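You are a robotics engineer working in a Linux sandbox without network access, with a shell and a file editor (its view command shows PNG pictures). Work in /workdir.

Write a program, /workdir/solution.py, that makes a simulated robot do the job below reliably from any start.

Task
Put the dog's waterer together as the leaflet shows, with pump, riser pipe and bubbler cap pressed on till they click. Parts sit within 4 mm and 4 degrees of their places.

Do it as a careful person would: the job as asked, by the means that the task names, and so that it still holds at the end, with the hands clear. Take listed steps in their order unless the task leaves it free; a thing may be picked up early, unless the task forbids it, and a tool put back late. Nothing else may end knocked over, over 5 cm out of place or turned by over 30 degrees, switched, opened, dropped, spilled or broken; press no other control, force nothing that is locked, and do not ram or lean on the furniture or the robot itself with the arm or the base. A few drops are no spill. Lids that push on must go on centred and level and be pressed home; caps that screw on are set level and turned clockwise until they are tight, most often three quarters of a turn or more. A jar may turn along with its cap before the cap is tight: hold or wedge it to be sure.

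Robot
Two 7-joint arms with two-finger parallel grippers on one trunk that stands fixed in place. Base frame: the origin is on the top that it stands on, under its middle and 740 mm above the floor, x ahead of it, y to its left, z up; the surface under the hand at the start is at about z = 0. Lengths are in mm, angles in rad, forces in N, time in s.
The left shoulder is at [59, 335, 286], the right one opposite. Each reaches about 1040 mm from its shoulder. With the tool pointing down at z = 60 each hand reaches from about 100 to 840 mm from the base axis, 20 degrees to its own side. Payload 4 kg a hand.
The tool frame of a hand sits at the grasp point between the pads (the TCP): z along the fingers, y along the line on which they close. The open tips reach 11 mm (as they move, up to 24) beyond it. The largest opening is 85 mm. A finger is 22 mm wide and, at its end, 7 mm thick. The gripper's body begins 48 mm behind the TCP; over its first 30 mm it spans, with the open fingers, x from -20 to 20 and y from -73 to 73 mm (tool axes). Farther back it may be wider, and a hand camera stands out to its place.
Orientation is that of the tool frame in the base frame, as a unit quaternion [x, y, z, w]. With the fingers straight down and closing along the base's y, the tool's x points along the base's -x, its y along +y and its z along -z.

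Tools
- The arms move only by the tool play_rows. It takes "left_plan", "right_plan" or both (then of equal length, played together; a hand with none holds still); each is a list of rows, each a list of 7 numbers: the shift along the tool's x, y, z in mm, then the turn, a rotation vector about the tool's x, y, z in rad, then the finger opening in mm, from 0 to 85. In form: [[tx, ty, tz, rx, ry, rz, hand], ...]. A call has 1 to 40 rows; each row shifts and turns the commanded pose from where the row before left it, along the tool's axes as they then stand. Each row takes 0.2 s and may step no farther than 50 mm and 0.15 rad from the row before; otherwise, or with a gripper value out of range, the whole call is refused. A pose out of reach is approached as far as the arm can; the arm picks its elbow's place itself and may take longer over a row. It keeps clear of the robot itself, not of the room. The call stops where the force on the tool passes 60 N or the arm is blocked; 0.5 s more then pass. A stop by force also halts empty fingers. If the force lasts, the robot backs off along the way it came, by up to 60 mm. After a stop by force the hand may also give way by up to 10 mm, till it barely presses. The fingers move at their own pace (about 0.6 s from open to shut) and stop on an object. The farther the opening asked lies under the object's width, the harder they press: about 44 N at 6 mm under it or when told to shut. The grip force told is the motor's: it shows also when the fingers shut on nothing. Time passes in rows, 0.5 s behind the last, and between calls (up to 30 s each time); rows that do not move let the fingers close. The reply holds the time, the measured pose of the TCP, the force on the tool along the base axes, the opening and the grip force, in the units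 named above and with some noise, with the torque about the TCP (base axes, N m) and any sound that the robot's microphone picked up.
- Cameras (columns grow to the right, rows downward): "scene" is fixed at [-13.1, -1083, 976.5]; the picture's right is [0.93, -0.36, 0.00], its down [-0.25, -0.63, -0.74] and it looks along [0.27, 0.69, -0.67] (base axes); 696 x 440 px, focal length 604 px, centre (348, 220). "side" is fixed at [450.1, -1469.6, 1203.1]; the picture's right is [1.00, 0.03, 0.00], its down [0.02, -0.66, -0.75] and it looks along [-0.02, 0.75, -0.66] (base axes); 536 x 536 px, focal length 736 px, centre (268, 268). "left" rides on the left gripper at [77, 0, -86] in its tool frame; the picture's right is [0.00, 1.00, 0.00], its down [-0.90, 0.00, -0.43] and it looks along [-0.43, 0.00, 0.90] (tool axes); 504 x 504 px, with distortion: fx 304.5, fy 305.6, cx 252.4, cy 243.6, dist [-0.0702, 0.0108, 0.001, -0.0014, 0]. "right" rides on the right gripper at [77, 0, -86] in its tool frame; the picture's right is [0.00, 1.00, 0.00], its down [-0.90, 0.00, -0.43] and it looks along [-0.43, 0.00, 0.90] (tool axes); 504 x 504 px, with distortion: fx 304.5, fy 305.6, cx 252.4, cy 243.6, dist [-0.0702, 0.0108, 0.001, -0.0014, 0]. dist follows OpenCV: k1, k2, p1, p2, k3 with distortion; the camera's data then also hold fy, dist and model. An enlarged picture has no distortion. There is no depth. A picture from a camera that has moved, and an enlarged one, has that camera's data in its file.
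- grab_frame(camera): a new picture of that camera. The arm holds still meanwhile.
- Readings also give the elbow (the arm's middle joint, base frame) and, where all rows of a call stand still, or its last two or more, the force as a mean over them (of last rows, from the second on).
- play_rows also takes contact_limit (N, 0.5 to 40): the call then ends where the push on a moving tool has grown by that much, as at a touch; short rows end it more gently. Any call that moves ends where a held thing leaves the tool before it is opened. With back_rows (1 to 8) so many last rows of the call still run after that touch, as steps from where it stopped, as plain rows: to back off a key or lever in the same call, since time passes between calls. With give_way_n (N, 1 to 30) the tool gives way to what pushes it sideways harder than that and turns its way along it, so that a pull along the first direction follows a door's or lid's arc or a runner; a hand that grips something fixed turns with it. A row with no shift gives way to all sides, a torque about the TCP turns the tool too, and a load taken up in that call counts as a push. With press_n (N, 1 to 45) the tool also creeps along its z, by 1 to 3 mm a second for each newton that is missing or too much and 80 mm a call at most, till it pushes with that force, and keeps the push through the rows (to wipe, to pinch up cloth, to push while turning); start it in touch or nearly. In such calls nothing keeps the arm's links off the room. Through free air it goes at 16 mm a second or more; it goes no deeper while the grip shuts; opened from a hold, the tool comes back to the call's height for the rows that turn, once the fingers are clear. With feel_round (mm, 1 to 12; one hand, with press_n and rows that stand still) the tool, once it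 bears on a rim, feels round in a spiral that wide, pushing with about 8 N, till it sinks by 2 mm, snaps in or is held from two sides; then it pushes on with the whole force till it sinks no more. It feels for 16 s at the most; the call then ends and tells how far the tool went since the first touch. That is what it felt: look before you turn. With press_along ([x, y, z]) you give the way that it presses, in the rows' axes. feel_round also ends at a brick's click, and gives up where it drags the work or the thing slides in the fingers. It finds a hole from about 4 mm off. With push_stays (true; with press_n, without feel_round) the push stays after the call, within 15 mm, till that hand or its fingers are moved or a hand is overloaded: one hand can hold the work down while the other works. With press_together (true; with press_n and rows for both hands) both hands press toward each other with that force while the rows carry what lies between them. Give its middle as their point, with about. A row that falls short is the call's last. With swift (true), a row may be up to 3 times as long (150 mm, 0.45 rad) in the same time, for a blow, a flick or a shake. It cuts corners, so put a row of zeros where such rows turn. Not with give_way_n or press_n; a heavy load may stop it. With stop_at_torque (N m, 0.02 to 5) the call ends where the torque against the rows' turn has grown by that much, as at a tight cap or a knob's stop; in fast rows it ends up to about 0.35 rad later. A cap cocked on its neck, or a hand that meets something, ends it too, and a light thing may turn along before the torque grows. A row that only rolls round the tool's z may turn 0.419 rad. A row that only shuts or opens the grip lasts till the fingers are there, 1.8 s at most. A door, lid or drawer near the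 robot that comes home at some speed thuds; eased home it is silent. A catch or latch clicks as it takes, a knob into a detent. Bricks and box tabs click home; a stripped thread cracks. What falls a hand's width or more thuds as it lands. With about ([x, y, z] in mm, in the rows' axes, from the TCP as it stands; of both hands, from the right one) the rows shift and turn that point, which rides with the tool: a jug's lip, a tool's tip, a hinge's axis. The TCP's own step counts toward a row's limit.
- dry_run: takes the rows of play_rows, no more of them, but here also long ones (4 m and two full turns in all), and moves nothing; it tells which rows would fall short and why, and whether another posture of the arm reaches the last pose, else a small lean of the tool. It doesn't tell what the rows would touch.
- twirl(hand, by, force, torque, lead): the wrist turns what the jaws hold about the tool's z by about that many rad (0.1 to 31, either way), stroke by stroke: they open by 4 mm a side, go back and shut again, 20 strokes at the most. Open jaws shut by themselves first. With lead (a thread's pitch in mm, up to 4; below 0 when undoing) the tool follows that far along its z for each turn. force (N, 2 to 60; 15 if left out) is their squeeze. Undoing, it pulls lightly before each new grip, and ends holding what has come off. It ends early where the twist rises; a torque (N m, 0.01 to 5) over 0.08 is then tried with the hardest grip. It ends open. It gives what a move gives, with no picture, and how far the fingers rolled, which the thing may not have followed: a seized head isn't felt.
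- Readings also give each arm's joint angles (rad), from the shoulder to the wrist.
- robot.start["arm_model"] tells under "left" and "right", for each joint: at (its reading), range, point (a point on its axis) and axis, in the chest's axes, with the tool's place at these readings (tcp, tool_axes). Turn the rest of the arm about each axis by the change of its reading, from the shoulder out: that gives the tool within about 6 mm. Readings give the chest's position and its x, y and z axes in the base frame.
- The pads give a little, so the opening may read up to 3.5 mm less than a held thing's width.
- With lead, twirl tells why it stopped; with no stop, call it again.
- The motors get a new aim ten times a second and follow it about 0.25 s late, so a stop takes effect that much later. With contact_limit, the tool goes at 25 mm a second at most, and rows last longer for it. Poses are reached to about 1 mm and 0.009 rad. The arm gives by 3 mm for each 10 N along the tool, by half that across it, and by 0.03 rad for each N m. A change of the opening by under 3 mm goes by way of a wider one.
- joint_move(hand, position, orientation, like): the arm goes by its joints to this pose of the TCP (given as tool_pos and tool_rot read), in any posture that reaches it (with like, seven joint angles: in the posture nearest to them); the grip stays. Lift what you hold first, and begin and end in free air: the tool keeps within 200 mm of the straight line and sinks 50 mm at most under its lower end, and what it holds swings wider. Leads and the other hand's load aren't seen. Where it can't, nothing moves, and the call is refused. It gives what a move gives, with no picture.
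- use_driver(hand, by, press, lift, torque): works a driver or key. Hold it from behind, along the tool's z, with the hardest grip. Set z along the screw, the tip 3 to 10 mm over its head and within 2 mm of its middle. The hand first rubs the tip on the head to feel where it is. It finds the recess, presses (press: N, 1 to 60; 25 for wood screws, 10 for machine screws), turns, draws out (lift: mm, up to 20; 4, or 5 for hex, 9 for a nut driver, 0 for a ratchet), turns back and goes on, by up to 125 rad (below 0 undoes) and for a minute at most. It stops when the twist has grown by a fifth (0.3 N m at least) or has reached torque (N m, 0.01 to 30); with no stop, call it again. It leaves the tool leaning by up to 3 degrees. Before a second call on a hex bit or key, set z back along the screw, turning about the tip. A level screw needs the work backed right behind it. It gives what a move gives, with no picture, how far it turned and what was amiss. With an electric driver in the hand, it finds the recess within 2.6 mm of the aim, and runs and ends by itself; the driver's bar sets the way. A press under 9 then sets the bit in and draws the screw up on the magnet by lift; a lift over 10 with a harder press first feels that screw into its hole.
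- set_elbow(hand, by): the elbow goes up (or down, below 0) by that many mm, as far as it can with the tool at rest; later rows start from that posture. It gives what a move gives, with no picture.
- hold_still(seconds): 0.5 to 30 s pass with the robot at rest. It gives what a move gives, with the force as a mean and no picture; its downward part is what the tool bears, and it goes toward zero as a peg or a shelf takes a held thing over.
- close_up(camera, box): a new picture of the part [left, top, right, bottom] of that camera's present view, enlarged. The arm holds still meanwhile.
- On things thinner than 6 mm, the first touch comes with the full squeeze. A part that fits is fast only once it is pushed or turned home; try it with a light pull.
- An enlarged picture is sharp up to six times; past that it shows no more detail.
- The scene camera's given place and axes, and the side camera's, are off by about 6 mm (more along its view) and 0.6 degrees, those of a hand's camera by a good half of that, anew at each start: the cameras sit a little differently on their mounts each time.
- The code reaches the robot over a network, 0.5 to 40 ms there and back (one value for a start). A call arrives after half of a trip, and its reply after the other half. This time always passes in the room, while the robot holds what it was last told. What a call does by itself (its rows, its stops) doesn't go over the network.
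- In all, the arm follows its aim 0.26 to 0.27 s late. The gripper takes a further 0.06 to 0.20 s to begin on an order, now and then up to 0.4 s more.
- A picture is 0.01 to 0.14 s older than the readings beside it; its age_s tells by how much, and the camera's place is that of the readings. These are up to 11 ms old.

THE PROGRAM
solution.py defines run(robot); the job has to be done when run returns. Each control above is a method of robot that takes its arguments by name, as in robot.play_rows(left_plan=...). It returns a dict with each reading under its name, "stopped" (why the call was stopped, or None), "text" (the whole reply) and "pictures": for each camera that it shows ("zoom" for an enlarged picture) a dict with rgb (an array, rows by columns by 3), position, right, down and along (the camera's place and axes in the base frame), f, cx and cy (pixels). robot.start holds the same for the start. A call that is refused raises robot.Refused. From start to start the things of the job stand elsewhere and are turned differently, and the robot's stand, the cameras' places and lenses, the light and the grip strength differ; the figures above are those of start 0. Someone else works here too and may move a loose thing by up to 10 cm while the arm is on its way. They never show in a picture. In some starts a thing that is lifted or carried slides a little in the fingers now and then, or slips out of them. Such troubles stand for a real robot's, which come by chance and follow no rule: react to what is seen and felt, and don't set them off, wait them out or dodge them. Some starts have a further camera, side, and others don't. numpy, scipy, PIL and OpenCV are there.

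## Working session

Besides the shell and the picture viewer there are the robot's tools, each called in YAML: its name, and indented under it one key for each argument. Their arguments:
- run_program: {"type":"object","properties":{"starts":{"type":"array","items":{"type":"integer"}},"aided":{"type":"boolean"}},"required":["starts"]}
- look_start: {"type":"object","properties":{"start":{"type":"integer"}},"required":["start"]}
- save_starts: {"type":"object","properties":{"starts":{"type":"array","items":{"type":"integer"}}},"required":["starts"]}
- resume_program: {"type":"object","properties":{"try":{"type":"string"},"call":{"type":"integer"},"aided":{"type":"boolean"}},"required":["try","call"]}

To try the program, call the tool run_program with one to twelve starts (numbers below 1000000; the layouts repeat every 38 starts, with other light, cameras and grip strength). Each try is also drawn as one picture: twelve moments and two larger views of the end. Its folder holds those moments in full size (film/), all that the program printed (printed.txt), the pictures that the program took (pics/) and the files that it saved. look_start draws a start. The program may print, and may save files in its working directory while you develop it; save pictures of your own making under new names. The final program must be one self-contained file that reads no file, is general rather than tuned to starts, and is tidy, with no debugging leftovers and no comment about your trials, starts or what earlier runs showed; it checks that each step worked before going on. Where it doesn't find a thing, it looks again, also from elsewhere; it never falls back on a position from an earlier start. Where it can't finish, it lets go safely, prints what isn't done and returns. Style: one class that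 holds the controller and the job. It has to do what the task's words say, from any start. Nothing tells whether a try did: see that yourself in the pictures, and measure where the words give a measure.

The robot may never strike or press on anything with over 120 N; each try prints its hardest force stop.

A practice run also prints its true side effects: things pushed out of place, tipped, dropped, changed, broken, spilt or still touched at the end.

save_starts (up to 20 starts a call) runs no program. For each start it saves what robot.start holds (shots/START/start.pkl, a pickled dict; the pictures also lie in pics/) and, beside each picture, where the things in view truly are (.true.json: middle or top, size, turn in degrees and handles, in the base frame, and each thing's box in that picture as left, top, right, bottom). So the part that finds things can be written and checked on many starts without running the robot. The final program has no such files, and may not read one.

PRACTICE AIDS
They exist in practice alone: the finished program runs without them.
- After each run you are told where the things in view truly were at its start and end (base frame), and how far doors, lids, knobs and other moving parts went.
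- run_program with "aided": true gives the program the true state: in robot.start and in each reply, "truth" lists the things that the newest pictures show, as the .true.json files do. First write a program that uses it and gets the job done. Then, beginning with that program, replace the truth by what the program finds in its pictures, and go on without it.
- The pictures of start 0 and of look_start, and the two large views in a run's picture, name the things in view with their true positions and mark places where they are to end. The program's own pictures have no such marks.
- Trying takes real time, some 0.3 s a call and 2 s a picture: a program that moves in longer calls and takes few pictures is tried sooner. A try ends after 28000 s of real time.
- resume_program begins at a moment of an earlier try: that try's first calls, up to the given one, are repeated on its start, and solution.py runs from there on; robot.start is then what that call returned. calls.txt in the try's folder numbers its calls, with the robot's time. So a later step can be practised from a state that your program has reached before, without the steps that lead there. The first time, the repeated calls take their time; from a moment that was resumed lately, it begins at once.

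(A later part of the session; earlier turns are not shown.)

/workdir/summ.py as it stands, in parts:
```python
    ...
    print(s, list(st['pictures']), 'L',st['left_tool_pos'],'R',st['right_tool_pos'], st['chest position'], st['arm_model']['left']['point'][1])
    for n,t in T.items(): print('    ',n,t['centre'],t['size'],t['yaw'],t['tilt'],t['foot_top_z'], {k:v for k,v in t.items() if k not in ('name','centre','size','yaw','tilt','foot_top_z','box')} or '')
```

View /workdir/v/scenes0.png

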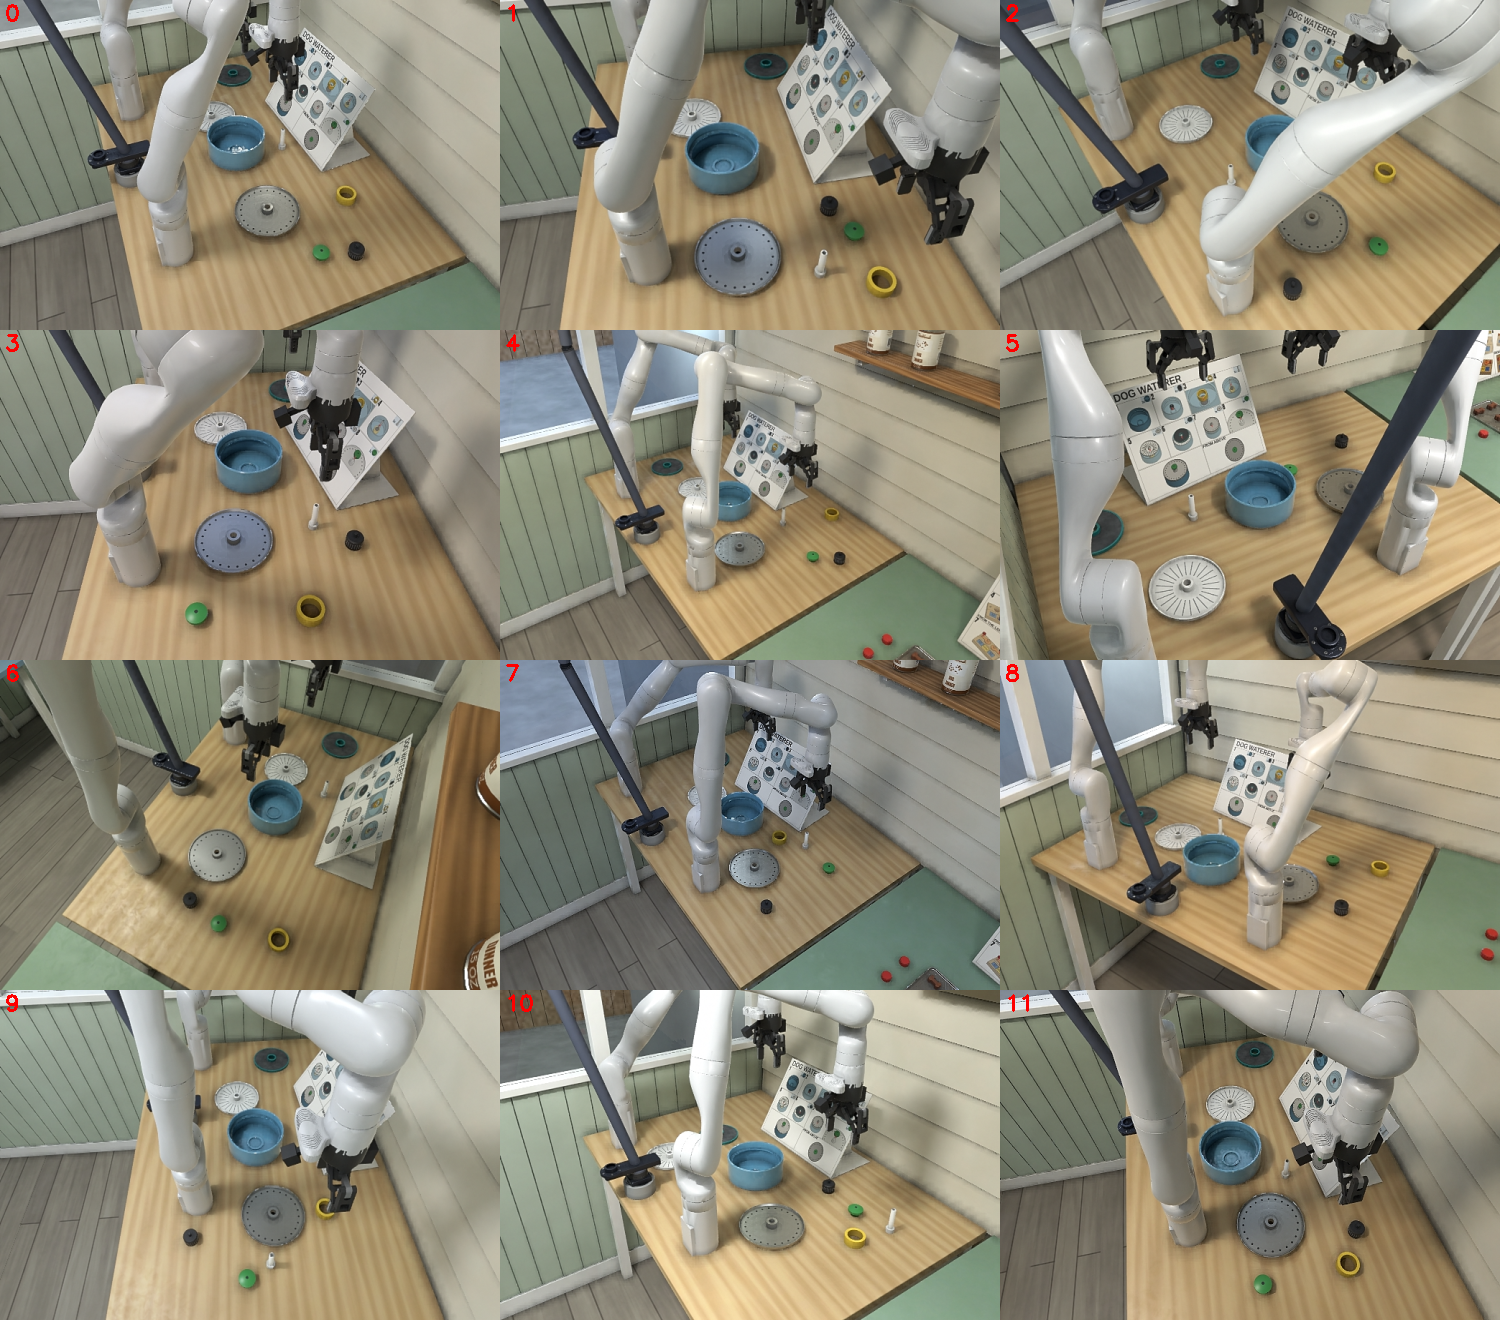

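View /workdir/v/scenes1.png

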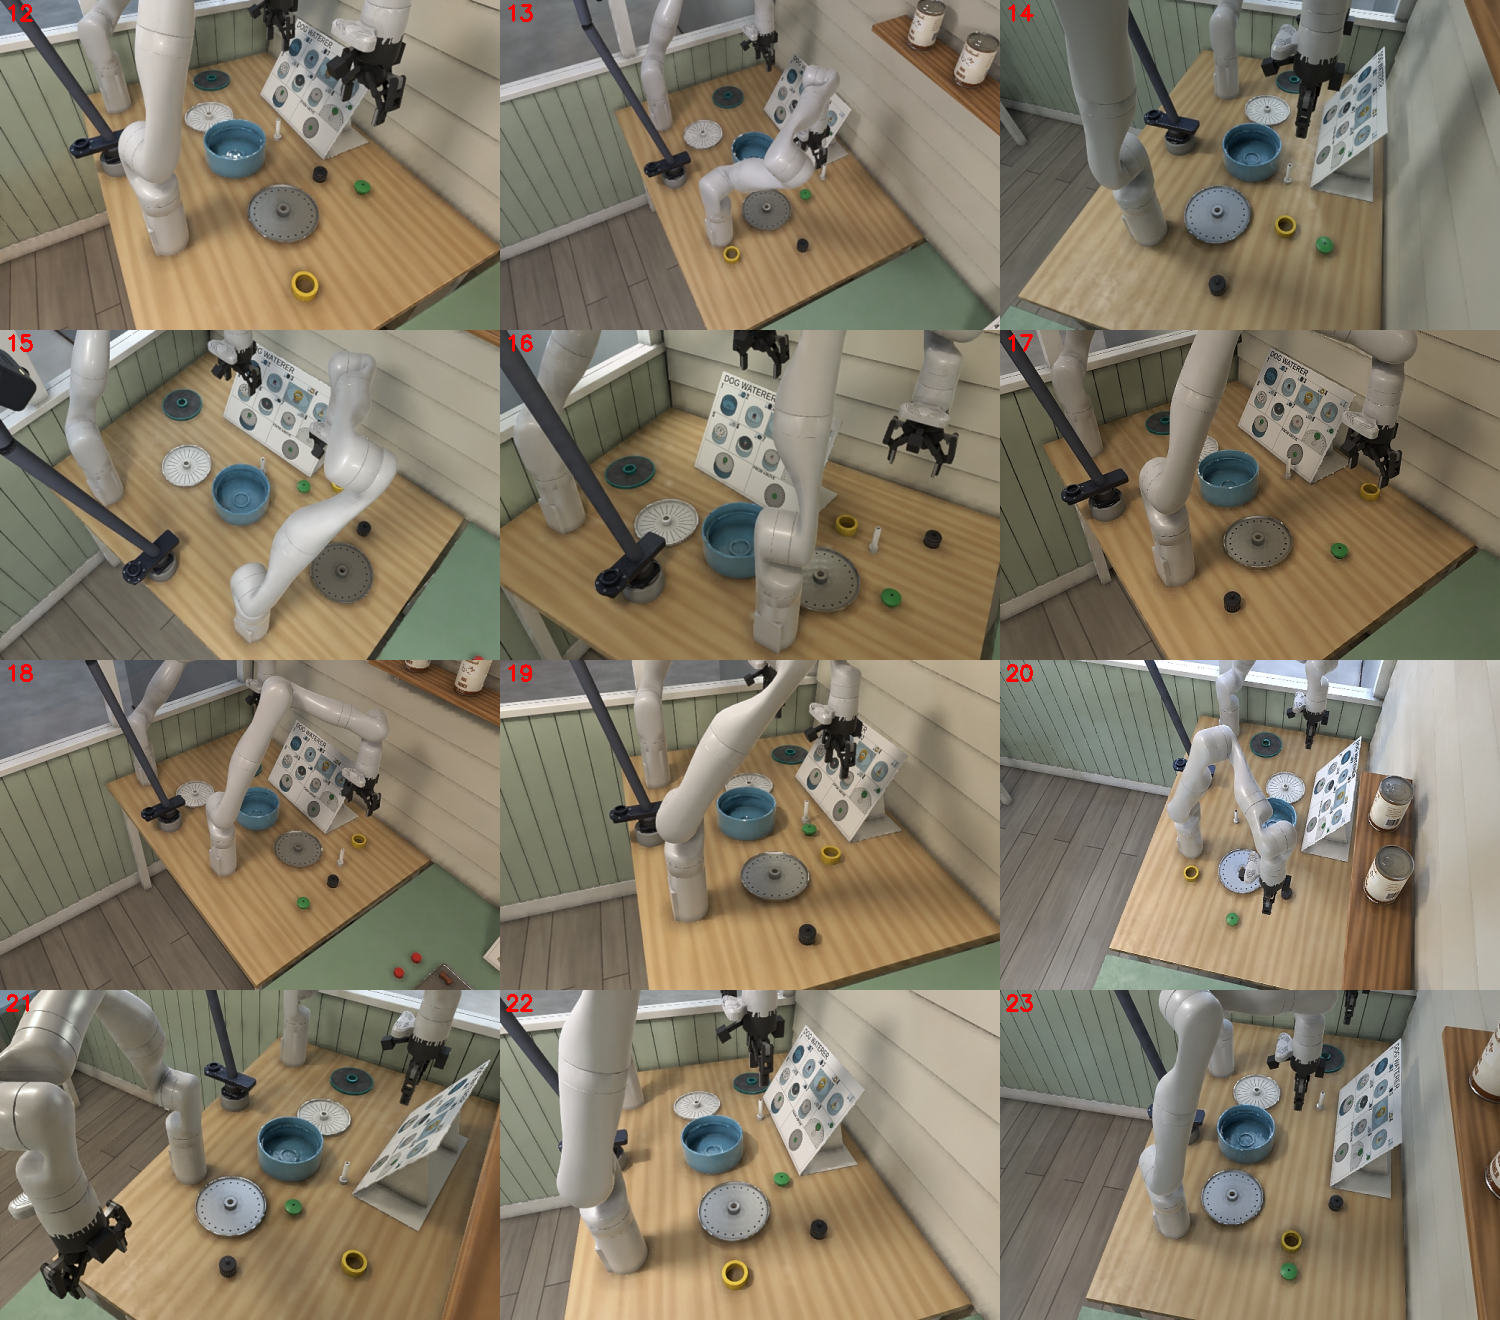

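```bash
cd /workdir && cat > truth.py <<'E'
import pickle, json, glob, numpy as np
def load(s):
    st=pickle.load(open(f'/workdir/shots/{s}/start.pkl','rb'))
    T={}
    for f in glob.glob(f'/workdir/shots/{s}/pics/*.true.json'):
        for t in json.load(open(f))['things']: T[t['name']]=t
    return st,T
E
python3 - <<'E'
import sys; sys.path.insert(0,'/workdir')
from truth import *
import cv2
names=['waterer basin','waterer pump','riser pipe','foam ring','filter tray','carbon filter','drinking dish','bubbler cap','dog waterer leaflet']
A={n:[] for n in names}
ims=[]
for s in range(38):
    st,T=load(s)
    if set(T)!=set(names): print(s,set(T)^set(names))
    for n in T:
        A.setdefault(n,[]).append(T[n]['centre']+T[n]['size']+[T[n]['tilt']]+T[n]['foot_top_z'])
    im=np.full((300,200,3),255,np.uint8)
    P=lambda x,y:(int(x/5+20),int(150-y/5))
    for n,t in T.items():
        c=t['centre']
        if 'leaf' in n:
            r=cv2.boxPoints(((c[0],c[1]),(420,193),t['yaw']))
            cv2.polylines(im,[np.array([P(*p) for p in r])],True,(0,0,0))
        else:
            col={'waterer basin':(200,100,0),'waterer pump':(0,0,0),'riser pipe':(0,0,255),'foam ring':(0,200,220),'filter tray':(200,200,200),'carbon filter':(100,100,0),'drinking dish':(120,120,120),'bubbler cap':(0,180,0)}.get(n,(255,0,255))
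            cv2.circle(im,P(*c[:2]),int(t['size'][0]/10),col,-1)
    for y in (330,-330): cv2.circle(im,P(60,y),10,(255,0,255),1)
    cv2.putText(im,f"{s} {'S' if 'side' in st['pictures'] else ''}",(5,15),0,0.5,(0,0,255),1)
    cv2.rectangle(im,(0,0),(199,299),(0,0,0))
    ims.append(im)
ims+= [ims[0]*0]*2
cv2.imwrite('v/layouts.png',np.vstack([np.hstack(ims[r*8:r*8+8]) for r in range(5)]))
np.set_printoptions(suppress=True,linewidth=200)
for n,a in A.items():
    a=np.array(a); print(n,len(a),a.min(0),a.max(0))
E
```

```text
waterer basin 38 [ 213. -177.   40.  191.  191.   80.    0.    0.   80.] [407.  31.  40. 191. 191.  80.   0.   0.  80.]
waterer pump 38 [  43. -673.   21.   42.   42.   42.    0.    0.   42.] [ 573. -177.   21.   42.   42.   42.    0.    0.   42.]
riser pipe 38 [ 161. -632.   38.   24.   24.   76.    0.    0.   76.] [552. 208.  38.  24.  24.  76.   0.   0.  76.]
foam ring 38 [  60. -638.   12.   58.   58.   24.    0.    0.   24.] [ 699. -186.   12.   58.   58.   24.    0.    0.   24.]
filter tray 38 [129.  54.  10. 174. 174.  20.   0.   0.  20.] [433. 318.  10. 174. 174.  20.   0.   0.  20.]
carbon filter 38 [249. 121.   9. 156. 156.  18.   0.   0.  18.] [613. 486.   9. 156. 156.  18.   0.   0.  18.]
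drinking dish 38 [ 211. -563.   12.  192.  192.   24.    0.    0.   24.] [ 525. -207.   12.  192.  192.   24.    0.    0.   24.]
bubbler cap 38 [  50. -645.   13.   46.   46.   26.    0.    0.   26.] [600. -23.  13.  46.  46.  26.   0.   0.  26.]
dog waterer leaflet 38 [ 490. -230.  133.  420.  193.  265.    0.    0.  265.] [674. 160. 133. 420. 193. 265.   0.   0. 265.]
```

View /workdir/v/layouts.png

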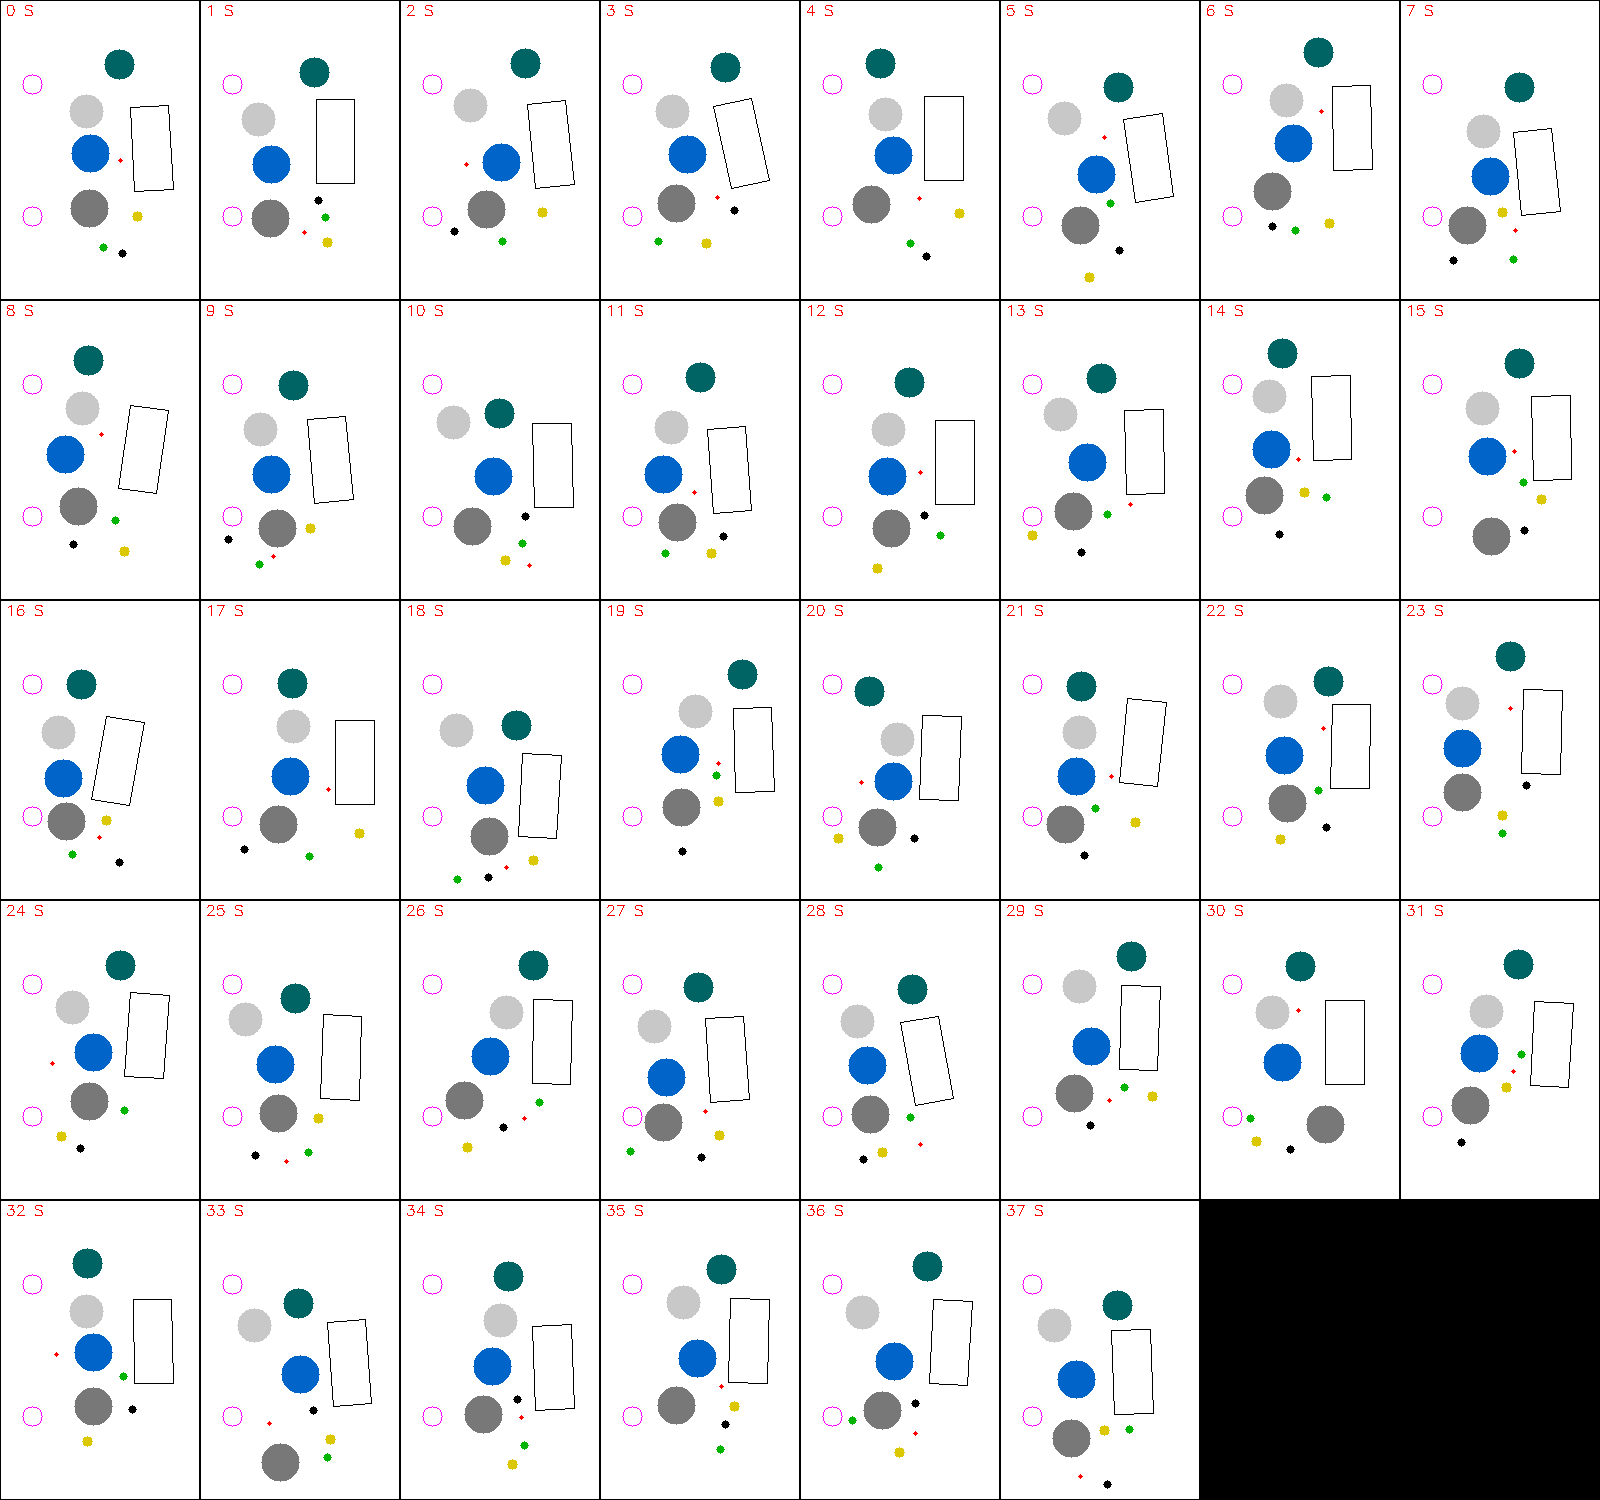

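```bash
cd /workdir && cat > lib.py <<'E'
import numpy as np, cv2, pickle
from scipy.spatial.transform import Rotation as Rot
DOWN = Rot.from_quat([0,1,0,0])
def ori(yaw=0.0, pitch=0.0):
    return Rot.from_euler('z',yaw)*Rot.from_euler('y',pitch)*DOWN
class Dev:
    def __init__(s, robot):
        s.r=robot; s.last=robot.start; s.open={h:min(85.0,robot.start[h+'_opening']) for h in ('left','right')}; s.n=0
    def pose(s,h):
        return np.array(s.last[h+'_tool_pos'],float), Rot.from_quat(s.last[h+'_tool_rot'])
    def rows(s,h,p,R,op,step=40,turn=0.14,frm=None):
        p0,R0=frm or s.pose(h)
        p=np.array(p,float); R=R0 if R is None else R
        rv=(R0.inv()*R).as_rotvec()
        n=max(1,int(np.ceil(max(np.linalg.norm(p-p0)/step,np.linalg.norm(rv)/turn))))
        out=[]
        for i in range(n):
            Ri=R0*Rot.from_rotvec(rv*i/n)
            out.append([*map(float,Ri.inv().apply((p-p0)/n)),*map(float,rv/n),float(op)])
        return out
    def play(s,h,rows,**k):
        for i in range(0,len(rows),40):
            s.last=s.r.play_rows(**{h+'_plan':rows[i:i+40]},**k)
            if s.last['stopped']: print('STOP',s.last['stopped']); break
        s.open[h]=rows[-1][6]
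        return s.last
    def move(s,h,p,R=None,op=None,step=40,**k):
        op=s.open[h] if op is None else op
        r=s.play(h,s.rows(h,p,R,op,step),**k)
        q,Q=s.pose(h)
        print('move',h,np.round(p,1),'err',np.round(q-p,2),'' if R is None else np.round((Q*R.inv()).as_rotvec(),4),'F',r[h+'_wrist_force'],'op',r[h+'_opening'],r[h+'_grip_force'],'t',r['time_s'],list(r.get('pictures',{})))
        return r
    def grip(s,h,op,n=3):
        r=s.play(h,[[0,0,0,0,0,0,op]]*n)
        print('grip',h,op,r[h+'_opening'],r[h+'_grip_force'],'F',r[h+'_wrist_force'],r[h+'_moment'],r[h+'_tool_pos'])
        return r
    def save(s,name,r):
        pickle.dump(dict(r),open(name+'.pkl','wb'))
    def zoom(s,cam,box,name):
        r=s.r.close_up(camera=cam,box=[int(b) for b in box]); s.save(name,r)
        cv2.imwrite(name+'.png',r['pictures']['zoom']['rgb'][:,:,::-1]); return r
    def grab(s,cam,name):
        r=s.r.grab_frame(camera=cam); s.save(name,r)
        cv2.imwrite(name+'.png',r['pictures'][cam]['rgb'][:,:,::-1]); return r
def project(c,P):
    P=np.atleast_2d(P)-c['position']
    z=P@c['along']; x=P@c['right']/z; y=P@c['down']/z
    if 'dist' in c:
        k1,k2,p1,p2,k3=c['dist']; r2=x*x+y*y; g=1+k1*r2+k2*r2*r2+k3*r2**3
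        x,y=x*g+2*p1*x*y+p2*(r2+2*x*x), y*g+p1*(r2+2*y*y)+2*p2*x*y
    return np.stack([c['f']*x+c['cx'],c.get('fy',c['f'])*y+c['cy']],1)
E
cat > probe1.py <<'E'
def run(robot):
    d=Dev(robot)
    T={t['name']:np.array(t['centre']) for t in robot.start['truth']} if isinstance(robot.start['truth'],list) else robot.start['truth']
    print(T)
    r=d.move('left',[350,330,300],ori())
    print(r['text'])
    # leaflet
    r=d.move('right',[400,0,300],ori(0,-0.6))
    r=d.grab('right','leaf'); print(r['text'])
    c=r['pictures']['right']
    print({k:v for k,v in c.items() if k!='rgb'})
    r=d.move('right',[380,0,330],ori(0,-0.9))
    r=d.grab('right','leaf2')
    for i,b in enumerate([(50,50,250,250),(250,50,450,250),(50,200,250,400),(250,200,450,400)]):
        r=d.zoom('right',b,f'leafz{i}')
    print(r['text']); print({k:(v if k!='rgb' else v.shape) for k,v in r['pictures']['zoom'].items()})
    d.move('right',[400,-300,300],ori())
    d.zoom('scene',(369,37,560,230),'leafscene')
E
cat lib.py probe1.py > solution.py
```

```text
(no output)
```

run_program:
  starts: [0]
  aided: true

```text
start 0: the program ran to its end; ended at 9 s after 11 calls; force stops 0; side effects: none; picture: runs/004_start0/film.png
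truly, at the start (base frame, mm): waterer basin middle [350.0, -17.0, 40.0], turned 98.0 degrees; foam ring middle [588.0, -333.0, 12.0], turned 70.0 degrees; filter tray middle [330.0, 195.0, 10.0], turned -90.0 degrees; carbon filter middle [499.0, 428.0, 9.0], turned 132.0 degrees; drinking dish middle [345.0, -294.0, 12.0], turned -53.0 degrees; waterer pump middle [510.0, -517.0, 21.0], turned 77.0 degrees; riser pipe middle [503.0, -54.0, 38.0], turned -17.0 degrees; bubbler cap middle [419.0, -488.0, 13.0], turned 169.0 degrees; dog waterer leaflet middle [658.0, 6.0, 133.0], turned -87.0 degrees
truly, at the end (base frame, mm): waterer basin middle [350.0, -17.0, 40.0], turned 98.0 degrees; foam ring middle [588.0, -333.0, 12.0], turned 70.0 degrees; filter tray middle [330.0, 195.0, 10.0], turned -90.0 degrees; carbon filter middle [499.0, 428.0, 9.0], turned 132.0 degrees; drinking dish middle [345.0, -294.0, 12.0], turned -53.0 degrees; waterer pump middle [510.0, -517.0, 21.0], turned 77.0 degrees; riser pipe middle [503.0, -54.0, 38.0], turned -17.0 degrees; bubbler cap middle [419.0, -488.0, 13.0], turned 169.0 degrees
{'waterer basin': array([350., -17.,  40.]), 'foam ring': array([ 588., -333.,   12.]), 'filter tray': array([330., 195.,  10.]), 'carbon filter': array([499., 428.,   9.]), 'drinking dish': array([ 345., -294.,   12.]), 'waterer pump': array([ 510., -517.,   21.]), 'riser pipe': array([503., -54.,  38.]), 'bubbler cap': array([ 419., -488.,   13.]), 'dog waterer leaflet': array([658.,   6., 133.])}
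move left [350 330 300] err [ 0.2  0.5 -0.5] [0. 0. 0.] F [-0.2, 0.3, 0.3] op 85.3 0.1 t 2.9 []
time_s: 2.9
left_tool_pos: [350.2, 330.5, 299.5]
left_tool_rot: [0.0, 1.0, 0.0, 0.0]
left_wrist_force: [-0.2, 0.3, 0.3]
left_moment: [-0.05, -0.06, 0.01]
left_opening: 85.3
left_grip_force: 0.1
left_joint angles: [-1.447, 0.089, -1.503, 1.88, 0.093, 1.257, 3.058]
left_elbow: [54.7, 364.8, 706.0]
right_tool_pos: [410.8, -206.7, 349.1]
right_tool_rot: [0.0, 1.0, 0.0, 0.0]
right_wrist_force: [0.0, -0.4, -0.2]
right_moment: [0.02, 0.03, 0.02]
right_opening: 85.2
right_grip_force: 0.0
right_joint angles: [-0.567, 0.367, -1.271, 1.539, 0.351, 1.494, 2.431]
right_elbow: [177.6, -414.6, 682.3]
left joints allow a turn about the tool's z of: [1.396, -6.109]
chest position: [0.1, -0.2, 285.8]
chest axes: [[1.0, 0.0, 0.0], [0.0, 1.0, 0.0], [0.0, 0.0, 1.0]]
move right [400   0 300] err [0.6 1.2 0.6] [-0.0076 -0.0011 -0.0024] F [-0.2, 0.4, 0.0] op 85.2 0.0 t 4.7 []
taken
{'position': array([288.7,   1.5, 328.7]), 'right': array([-0.0011,  1.    , -0.0068]), 'down': array([0.502 , 0.0064, 0.8649]), 'along': array([ 0.8649, -0.0025, -0.502 ]), 'f': 304.5, 'cx': 252.4, 'cy': 243.6, 'fy': 305.6, 'dist': array([-0.0702,  0.0108,  0.001 , -0.0014,  0.    ]), 'model': 'radial', 'age_s': 0.084}
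move right [380   0 330] err [-1.4 -1.2  0.6] [ 0.0117 -0.0023  0.0034] F [-0.6, 0.4, -0.5] op 85.2 0.0 t 6.0 []
2.40 times; it has an f, cx and cy of its own
{'position': array([263.8,  -1.3, 322.7]), 'right': array([-0.0024,  1.    ,  0.0092]), 'down': array([ 0.2224, -0.0085,  0.9749]), 'along': array([ 0.9749,  0.0044, -0.2224]), 'f': 730.3, 'cx': 5.6, 'cy': 109.9, 'age_s': 0.086, 'rgb': (504, 504, 3)}
move right [ 400 -300  300] err [ 0.4 -1.6  2.5] [0.    0.    0.004] F [-1.0, 0.0, -0.3] op 85.2 0.0 t 9.1 []
```

```bash
cd /workdir && ls runs/004_start0 runs/004_start0/*/; cat runs/004_start0/calls.txt; cd runs/004_start0; python3 -c "
import cv2,numpy as np
a=[cv2.resize(cv2.imread(n+'.png'),(504,504)) for n in ['leaf','leaf2','leafz0','leafz1','leafz2','leafz3']]
a=[x[::-1,::-1] for x in a]
cv2.imwrite('/workdir/v/a.png',np.vstack([np.hstack(a[:3]),np.hstack(a[3:])]))"
```

```text
runs/004_start0:
calls.txt
film
film.png
leaf.pkl
leaf.png
leaf2.pkl
leaf2.png
leafscene.pkl
leafscene.png
leafz0.pkl
leafz0.png
leafz1.pkl
leafz1.png
leafz2.pkl
leafz2.png
leafz3.pkl
leafz3.png
pics
printed.txt
solution.py

runs/004_start0/film/:
00_0s.png
01_0s.png
02_0s.png
03_6s.png
04_6s.png
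05_6s.png
06_6s.png
07_6s.png
08_6s.png
09_9s.png
10_9s.png
11_9s.png

runs/004_start0/pics/:
000_left.json
000_left.png
000_right.json
000_right.png
000_scene.json
000_scene.png
000_side.json
000_side.png
003_right.json
003_right.png
006_right.json
006_right.png
007_zoom.json
007_zoom.png
008_zoom.json
008_zoom.png
009_zoom.json
009_zoom.png
010_zoom.json
010_zoom.png
012_zoom.json
012_zoom.png
1 2.9 s play_rows
2 4.7 s play_rows
3 4.7 s grab_frame
4 6.0 s play_rows
5 6.0 s grab_frame
6 6.0 s close_up
7 6.1 s close_up
8 6.1 s close_up
9 6.2 s close_up
10 9.1 s play_rows
11 9.2 s close_up
```

View /workdir/v/a.png

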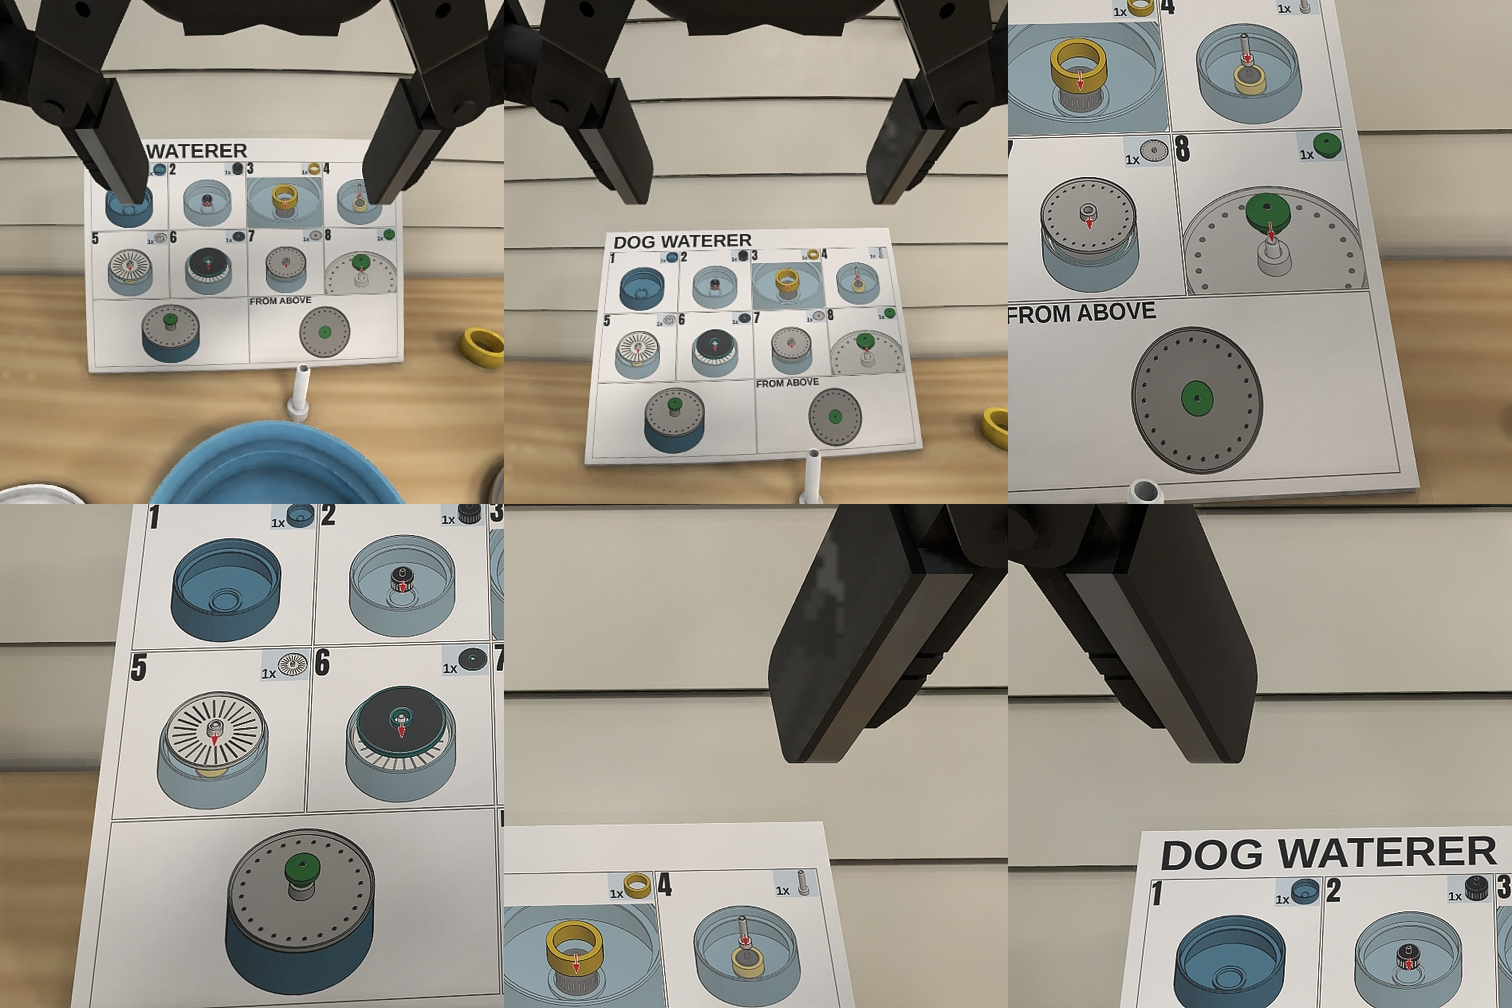

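View /workdir/runs/004_start0/film.png

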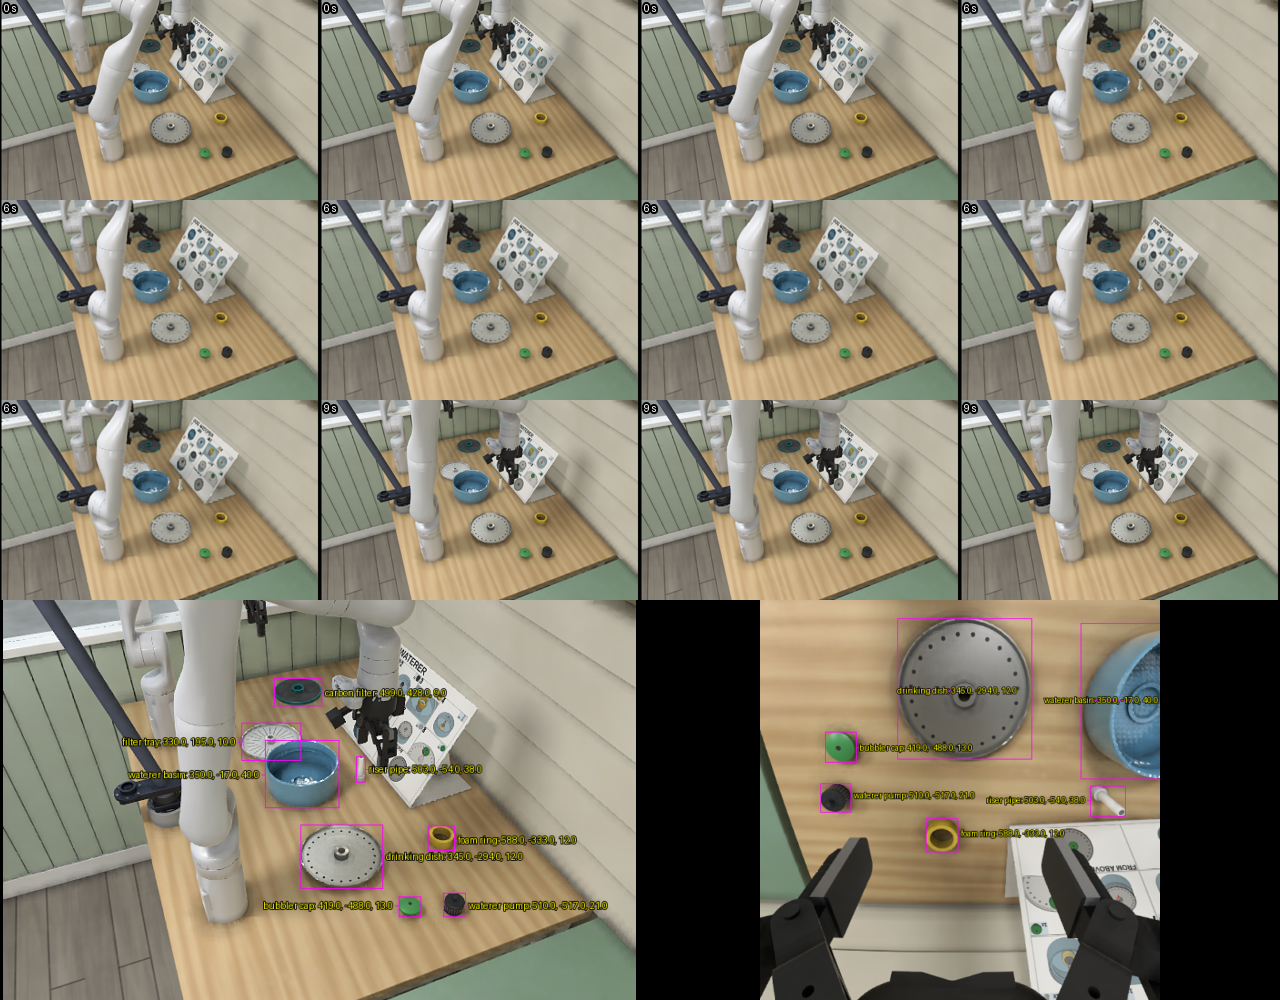

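```bash
cd /workdir && cat >> lib.py <<'E'
CAMP=np.array([77,0,-86.]); CAMA=np.array([-0.4303,0,0.9027])
def view_pose(target,dist,elev,az):
    R=ori(np.radians(az),-np.radians(64.5-elev))
    cam=np.array(target,float)-dist*R.apply(CAMA)
    return cam-R.apply(CAMP),R
def shoot(d,h,target,dist,elev,az,half,name,via=None):
    p,R=view_pose(target,dist,elev,az)
    if via is not None:
        q,_=d.pose(h); d.move(h,[q[0],q[1],max(via,q[2])]); d.move(h,[p[0],p[1],max(via,p[2])],R)
    d.move(h,p,R); d.play(h,[[0,0,0,0,0,0,d.open[h]]]*2)
    w=max(42,304.5*half/dist)
    return d.zoom(h,(252-w,244-w,252+w,244+w),name)
E
cat > probe2.py <<'E'
def run(robot):
    d=Dev(robot)
    T={t['name']:np.array(t['centre']) for t in robot.start['truth']}
    shoot(d,'left',T['filter tray'],260,85,0,100,'tray_top',250)
    shoot(d,'left',T['filter tray'],260,85,0,30,'tray_topz')
    shoot(d,'left',T['filter tray'],260,35,-40,100,'tray_side',250)
    shoot(d,'left',T['filter tray'],260,35,-40,30,'tray_sidez')
    shoot(d,'left',T['filter tray']+[0,0,0]+80*np.array([np.cos(.87),np.sin(.87),0]),260,35,-40,30,'tray_edge')
    shoot(d,'left',T['carbon filter'],260,85,0,100,'filt_top',250)
    shoot(d,'left',T['carbon filter'],260,85,0,30,'filt_topz')
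    shoot(d,'left',T['carbon filter'],260,30,20,100,'filt_side',250)
    shoot(d,'left',T['carbon filter'],260,30,20,30,'filt_sidez')
    d.move('left',[400,350,300],ori())
    for n,k,az,big in (('waterer pump','pump',-10,0),('bubbler cap','cap',-20,0),('foam ring','ring',0,0),('drinking dish','dish',60,1),('waterer basin','basin',60,1),('riser pipe','pipe',70,0)):
        hw=45 if k=='pipe' else 35
        shoot(d,'right',T[n],280,88 if k!='pipe' else 75,0,hw,k+'_topz',280)
        if big: shoot(d,'right',T[n],280,88,0,115,k+'_top')
        el={'basin':50,'pipe':30}.get(k,25)
        shoot(d,'right',T[n] if k!='basin' else T[n]-[0,0,30],280,el,az,hw,k+'_sidez',280)
        if big: shoot(d,'right',T[n],280,el,az,115,k+'_side')
    d.move('right',[400,-300,300],ori())
E
cat lib.py probe2.py > solution.py
cat > mont.py <<'E'
import sys,cv2,numpy as np
def mont(files,out,cols=3,size=504,flip=True):
    a=[]
    for f in files:
        x=cv2.imread(f); 
        if x is None: x=np.zeros((size,size,3),np.uint8)
        x=cv2.resize(x,(size,size),interpolation=cv2.INTER_AREA)
        if flip: x=x[::-1,::-1].copy()
        cv2.putText(x,f.split('/')[-1][:-4],(5,18),0,0.55,(0,0,255),1); a.append(x)
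    while len(a)%cols: a.append(a[0]*0)
    cv2.imwrite(out,np.vstack([np.hstack(a[i:i+cols]) for i in range(0,len(a),cols)]))
if __name__=='__main__':
    mont([sys.argv[1]+'/'+n+'.png' for n in sys.argv[3:]],sys.argv[2])
E
```

```text
(no output)
```

run_program:
  starts: [0]
  aided: true

```text
start 0: the program ran to its end; ended at 118 s after 109 calls; force stops 0; side effects: none; picture: runs/005_start0/film.png
truly, at the start (base frame, mm): waterer basin middle [350.0, -17.0, 40.0], turned 98.0 degrees; foam ring middle [588.0, -333.0, 12.0], turned 70.0 degrees; filter tray middle [330.0, 195.0, 10.0], turned -90.0 degrees; carbon filter middle [499.0, 428.0, 9.0], turned 132.0 degrees; drinking dish middle [345.0, -294.0, 12.0], turned -53.0 degrees; waterer pump middle [510.0, -517.0, 21.0], turned 77.0 degrees; riser pipe middle [503.0, -54.0, 38.0], turned -17.0 degrees; bubbler cap middle [419.0, -488.0, 13.0], turned 169.0 degrees; dog waterer leaflet middle [658.0, 6.0, 133.0], turned -87.0 degrees
truly, at the end (base frame, mm): waterer basin middle [350.0, -17.0, 40.0], turned 98.0 degrees; foam ring middle [588.0, -333.0, 12.0], turned 70.0 degrees; filter tray middle [330.0, 195.0, 10.0], turned -90.0 degrees; carbon filter middle [499.0, 428.0, 9.0], turned 132.0 degrees; drinking dish middle [345.0, -294.0, 12.0], turned -53.0 degrees; waterer pump middle [510.0, -517.0, 21.0], turned 77.0 degrees; riser pipe middle [503.0, -54.0, 38.0], turned -17.0 degrees; bubbler cap middle [419.0, -488.0, 13.0], turned 169.0 degrees
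028 -0.0012 -0.0035] F [-0.1, 0.2, 0.4] op 85.2 0.0 t 76.3 []
move right [ 371.6 -294.   182.3] err [-1.92  1.1  -1.26] [ 0.0039  0.0027 -0.0008] F [-1.1, 0.1, 0.2] op 85.2 0.0 t 77.5 []
move right [ 371.6 -294.   182.3] err [ 0.68 -0.6  -0.36] [-0.0051  0.0027  0.0051] F [-0.7, -0.1, -0.4] op 85.2 0.0 t 79.2 []
move right [ 372.2 -294.5  280. ] err [-0.1 -1.7 -0.2]  F [0.2, -0.3, -1.1] op 85.2 0.0 t 81.4 []
move right [ 275.2 -414.9  280. ] err [ 1.01 -0.18 -0.7 ] [ 0.0015  0.0022 -0.0001] F [-0.9, 0.4, 0.6] op 85.2 0.2 t 84.2 []
move right [ 275.2 -414.9  113. ] err [-0.79  2.12 35.59] [ 0.0002  0.0044 -0.0007] F [0.7, -0.4, -0.3] op 85.2 0.1 t 85.8 []
move right [ 275.2 -414.9  113. ] err [-0.79  2.02 33.79] [0.0009 0.007  0.0003] F [0.3, 0.2, 0.0] op 85.2 0.1 t 87.5 []
move right [ 274.5 -412.9  280. ] err [-1.7  1.9  1.5]  F [-0.6, -0.2, -0.6] op 85.2 0.1 t 90.0 []
move right [376.6 -17.  280. ] err [ 1.28  0.4  -1.  ] [-0.0086 -0.0056 -0.0023] F [-0.6, 0.3, -0.6] op 85.2 0.1 t 92.7 []
move right [376.6 -17.  210.3] err [ 0.78 -2.7  -1.26] [0.0082 0.0027 0.0003] F [0.0, -0.1, -0.8] op 85.2 0.0 t 93.7 []
move right [376.6 -17.  210.3] err [ 0.28  0.5  -0.26] [-0.0004  0.0027 -0.002 ] F [0.4, -0.3, -0.8] op 85.2 0.1 t 95.4 []
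move right [376.8 -16.6 280. ] err [0.3 0.  1.5]  F [0.4, 0.5, 0.2] op 85.2 0.1 t 97.3 []
move right [308.1 -89.6 280. ] err [-0.37  0.82 -0.3 ] [-0.0009 -0.0068 -0.0007] F [-0.5, -0.5, -0.3] op 85.2 0.1 t 99.7 []
move right [308.1 -89.6 160.6] err [-0.17  1.12  1.04] [-0.0039  0.0053  0.0039] F [0.2, -0.7, -0.2] op 85.2 0.0 t 100.8 []
move right [308.1 -89.6 190.6] err [-0.37  0.42 -1.36] [-0.0013  0.0028 -0.0052] F [-0.3, -0.3, 0.6] op 85.2 0.0 t 102.5 []
move right [307.7 -89.2 280. ] err [-0.4 -2.2 -1.8]  F [0.1, 0.0, 1.2] op 85.2 0.1 t 104.7 []
move right [490.6 -54.  280. ] err [0.77 1.7  2.1 ] [-0.004   0.0049  0.0004] F [-0.8, 0.1, -0.4] op 85.2 0.0 t 107.0 []
move right [490.6 -54.  209.9] err [ 0.57 -0.3  -0.99] [ 0.0024 -0.009   0.0038] F [0.3, -0.2, -1.7] op 85.2 0.1 t 107.9 []
move right [491.1 -54.6 280. ] err [ 1.3 -1.4 -0.1]  F [-0.7, -0.9, -0.2] op 85.2 0.1 t 110.0 []
move right [ 458.4 -176.4  280. ] err [-2.54  2.03  0.7 ] [ 0.0039 -0.004  -0.0046] F [0.0, 0.5, 0.6] op 85.2 0.0 t 112.8 []
move right [ 458.4 -176.4  150.8] err [-0.14 -1.87 -0.8 ] [-0.0027  0.0023  0.0029] F [0.1, 0.0, -0.3] op 85.2 0.1 t 114.1 []
move right [ 400 -300  300] err [-0.6  1.2  2.5] [0. 0. 0.] F [-0.2, 0.0, 0.2] op 85.2 0.0 t 117.6 []
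```

```bash
cd /workdir && python3 mont.py runs/005_start0 v/a.png tray_top tray_topz tray_side tray_sidez tray_edge filt_top filt_topz filt_side filt_sidez; python3 mont.py runs/005_start0 v/b.png pump_topz pump_sidez cap_topz cap_sidez ring_topz ring_sidez pipe_topz pipe_sidez;  python3 mont.py runs/005_start0 v/c.png dish_top dish_topz dish_side dish_sidez basin_top basin_topz basin_side basin_sidez
```

```text
(no output)
```

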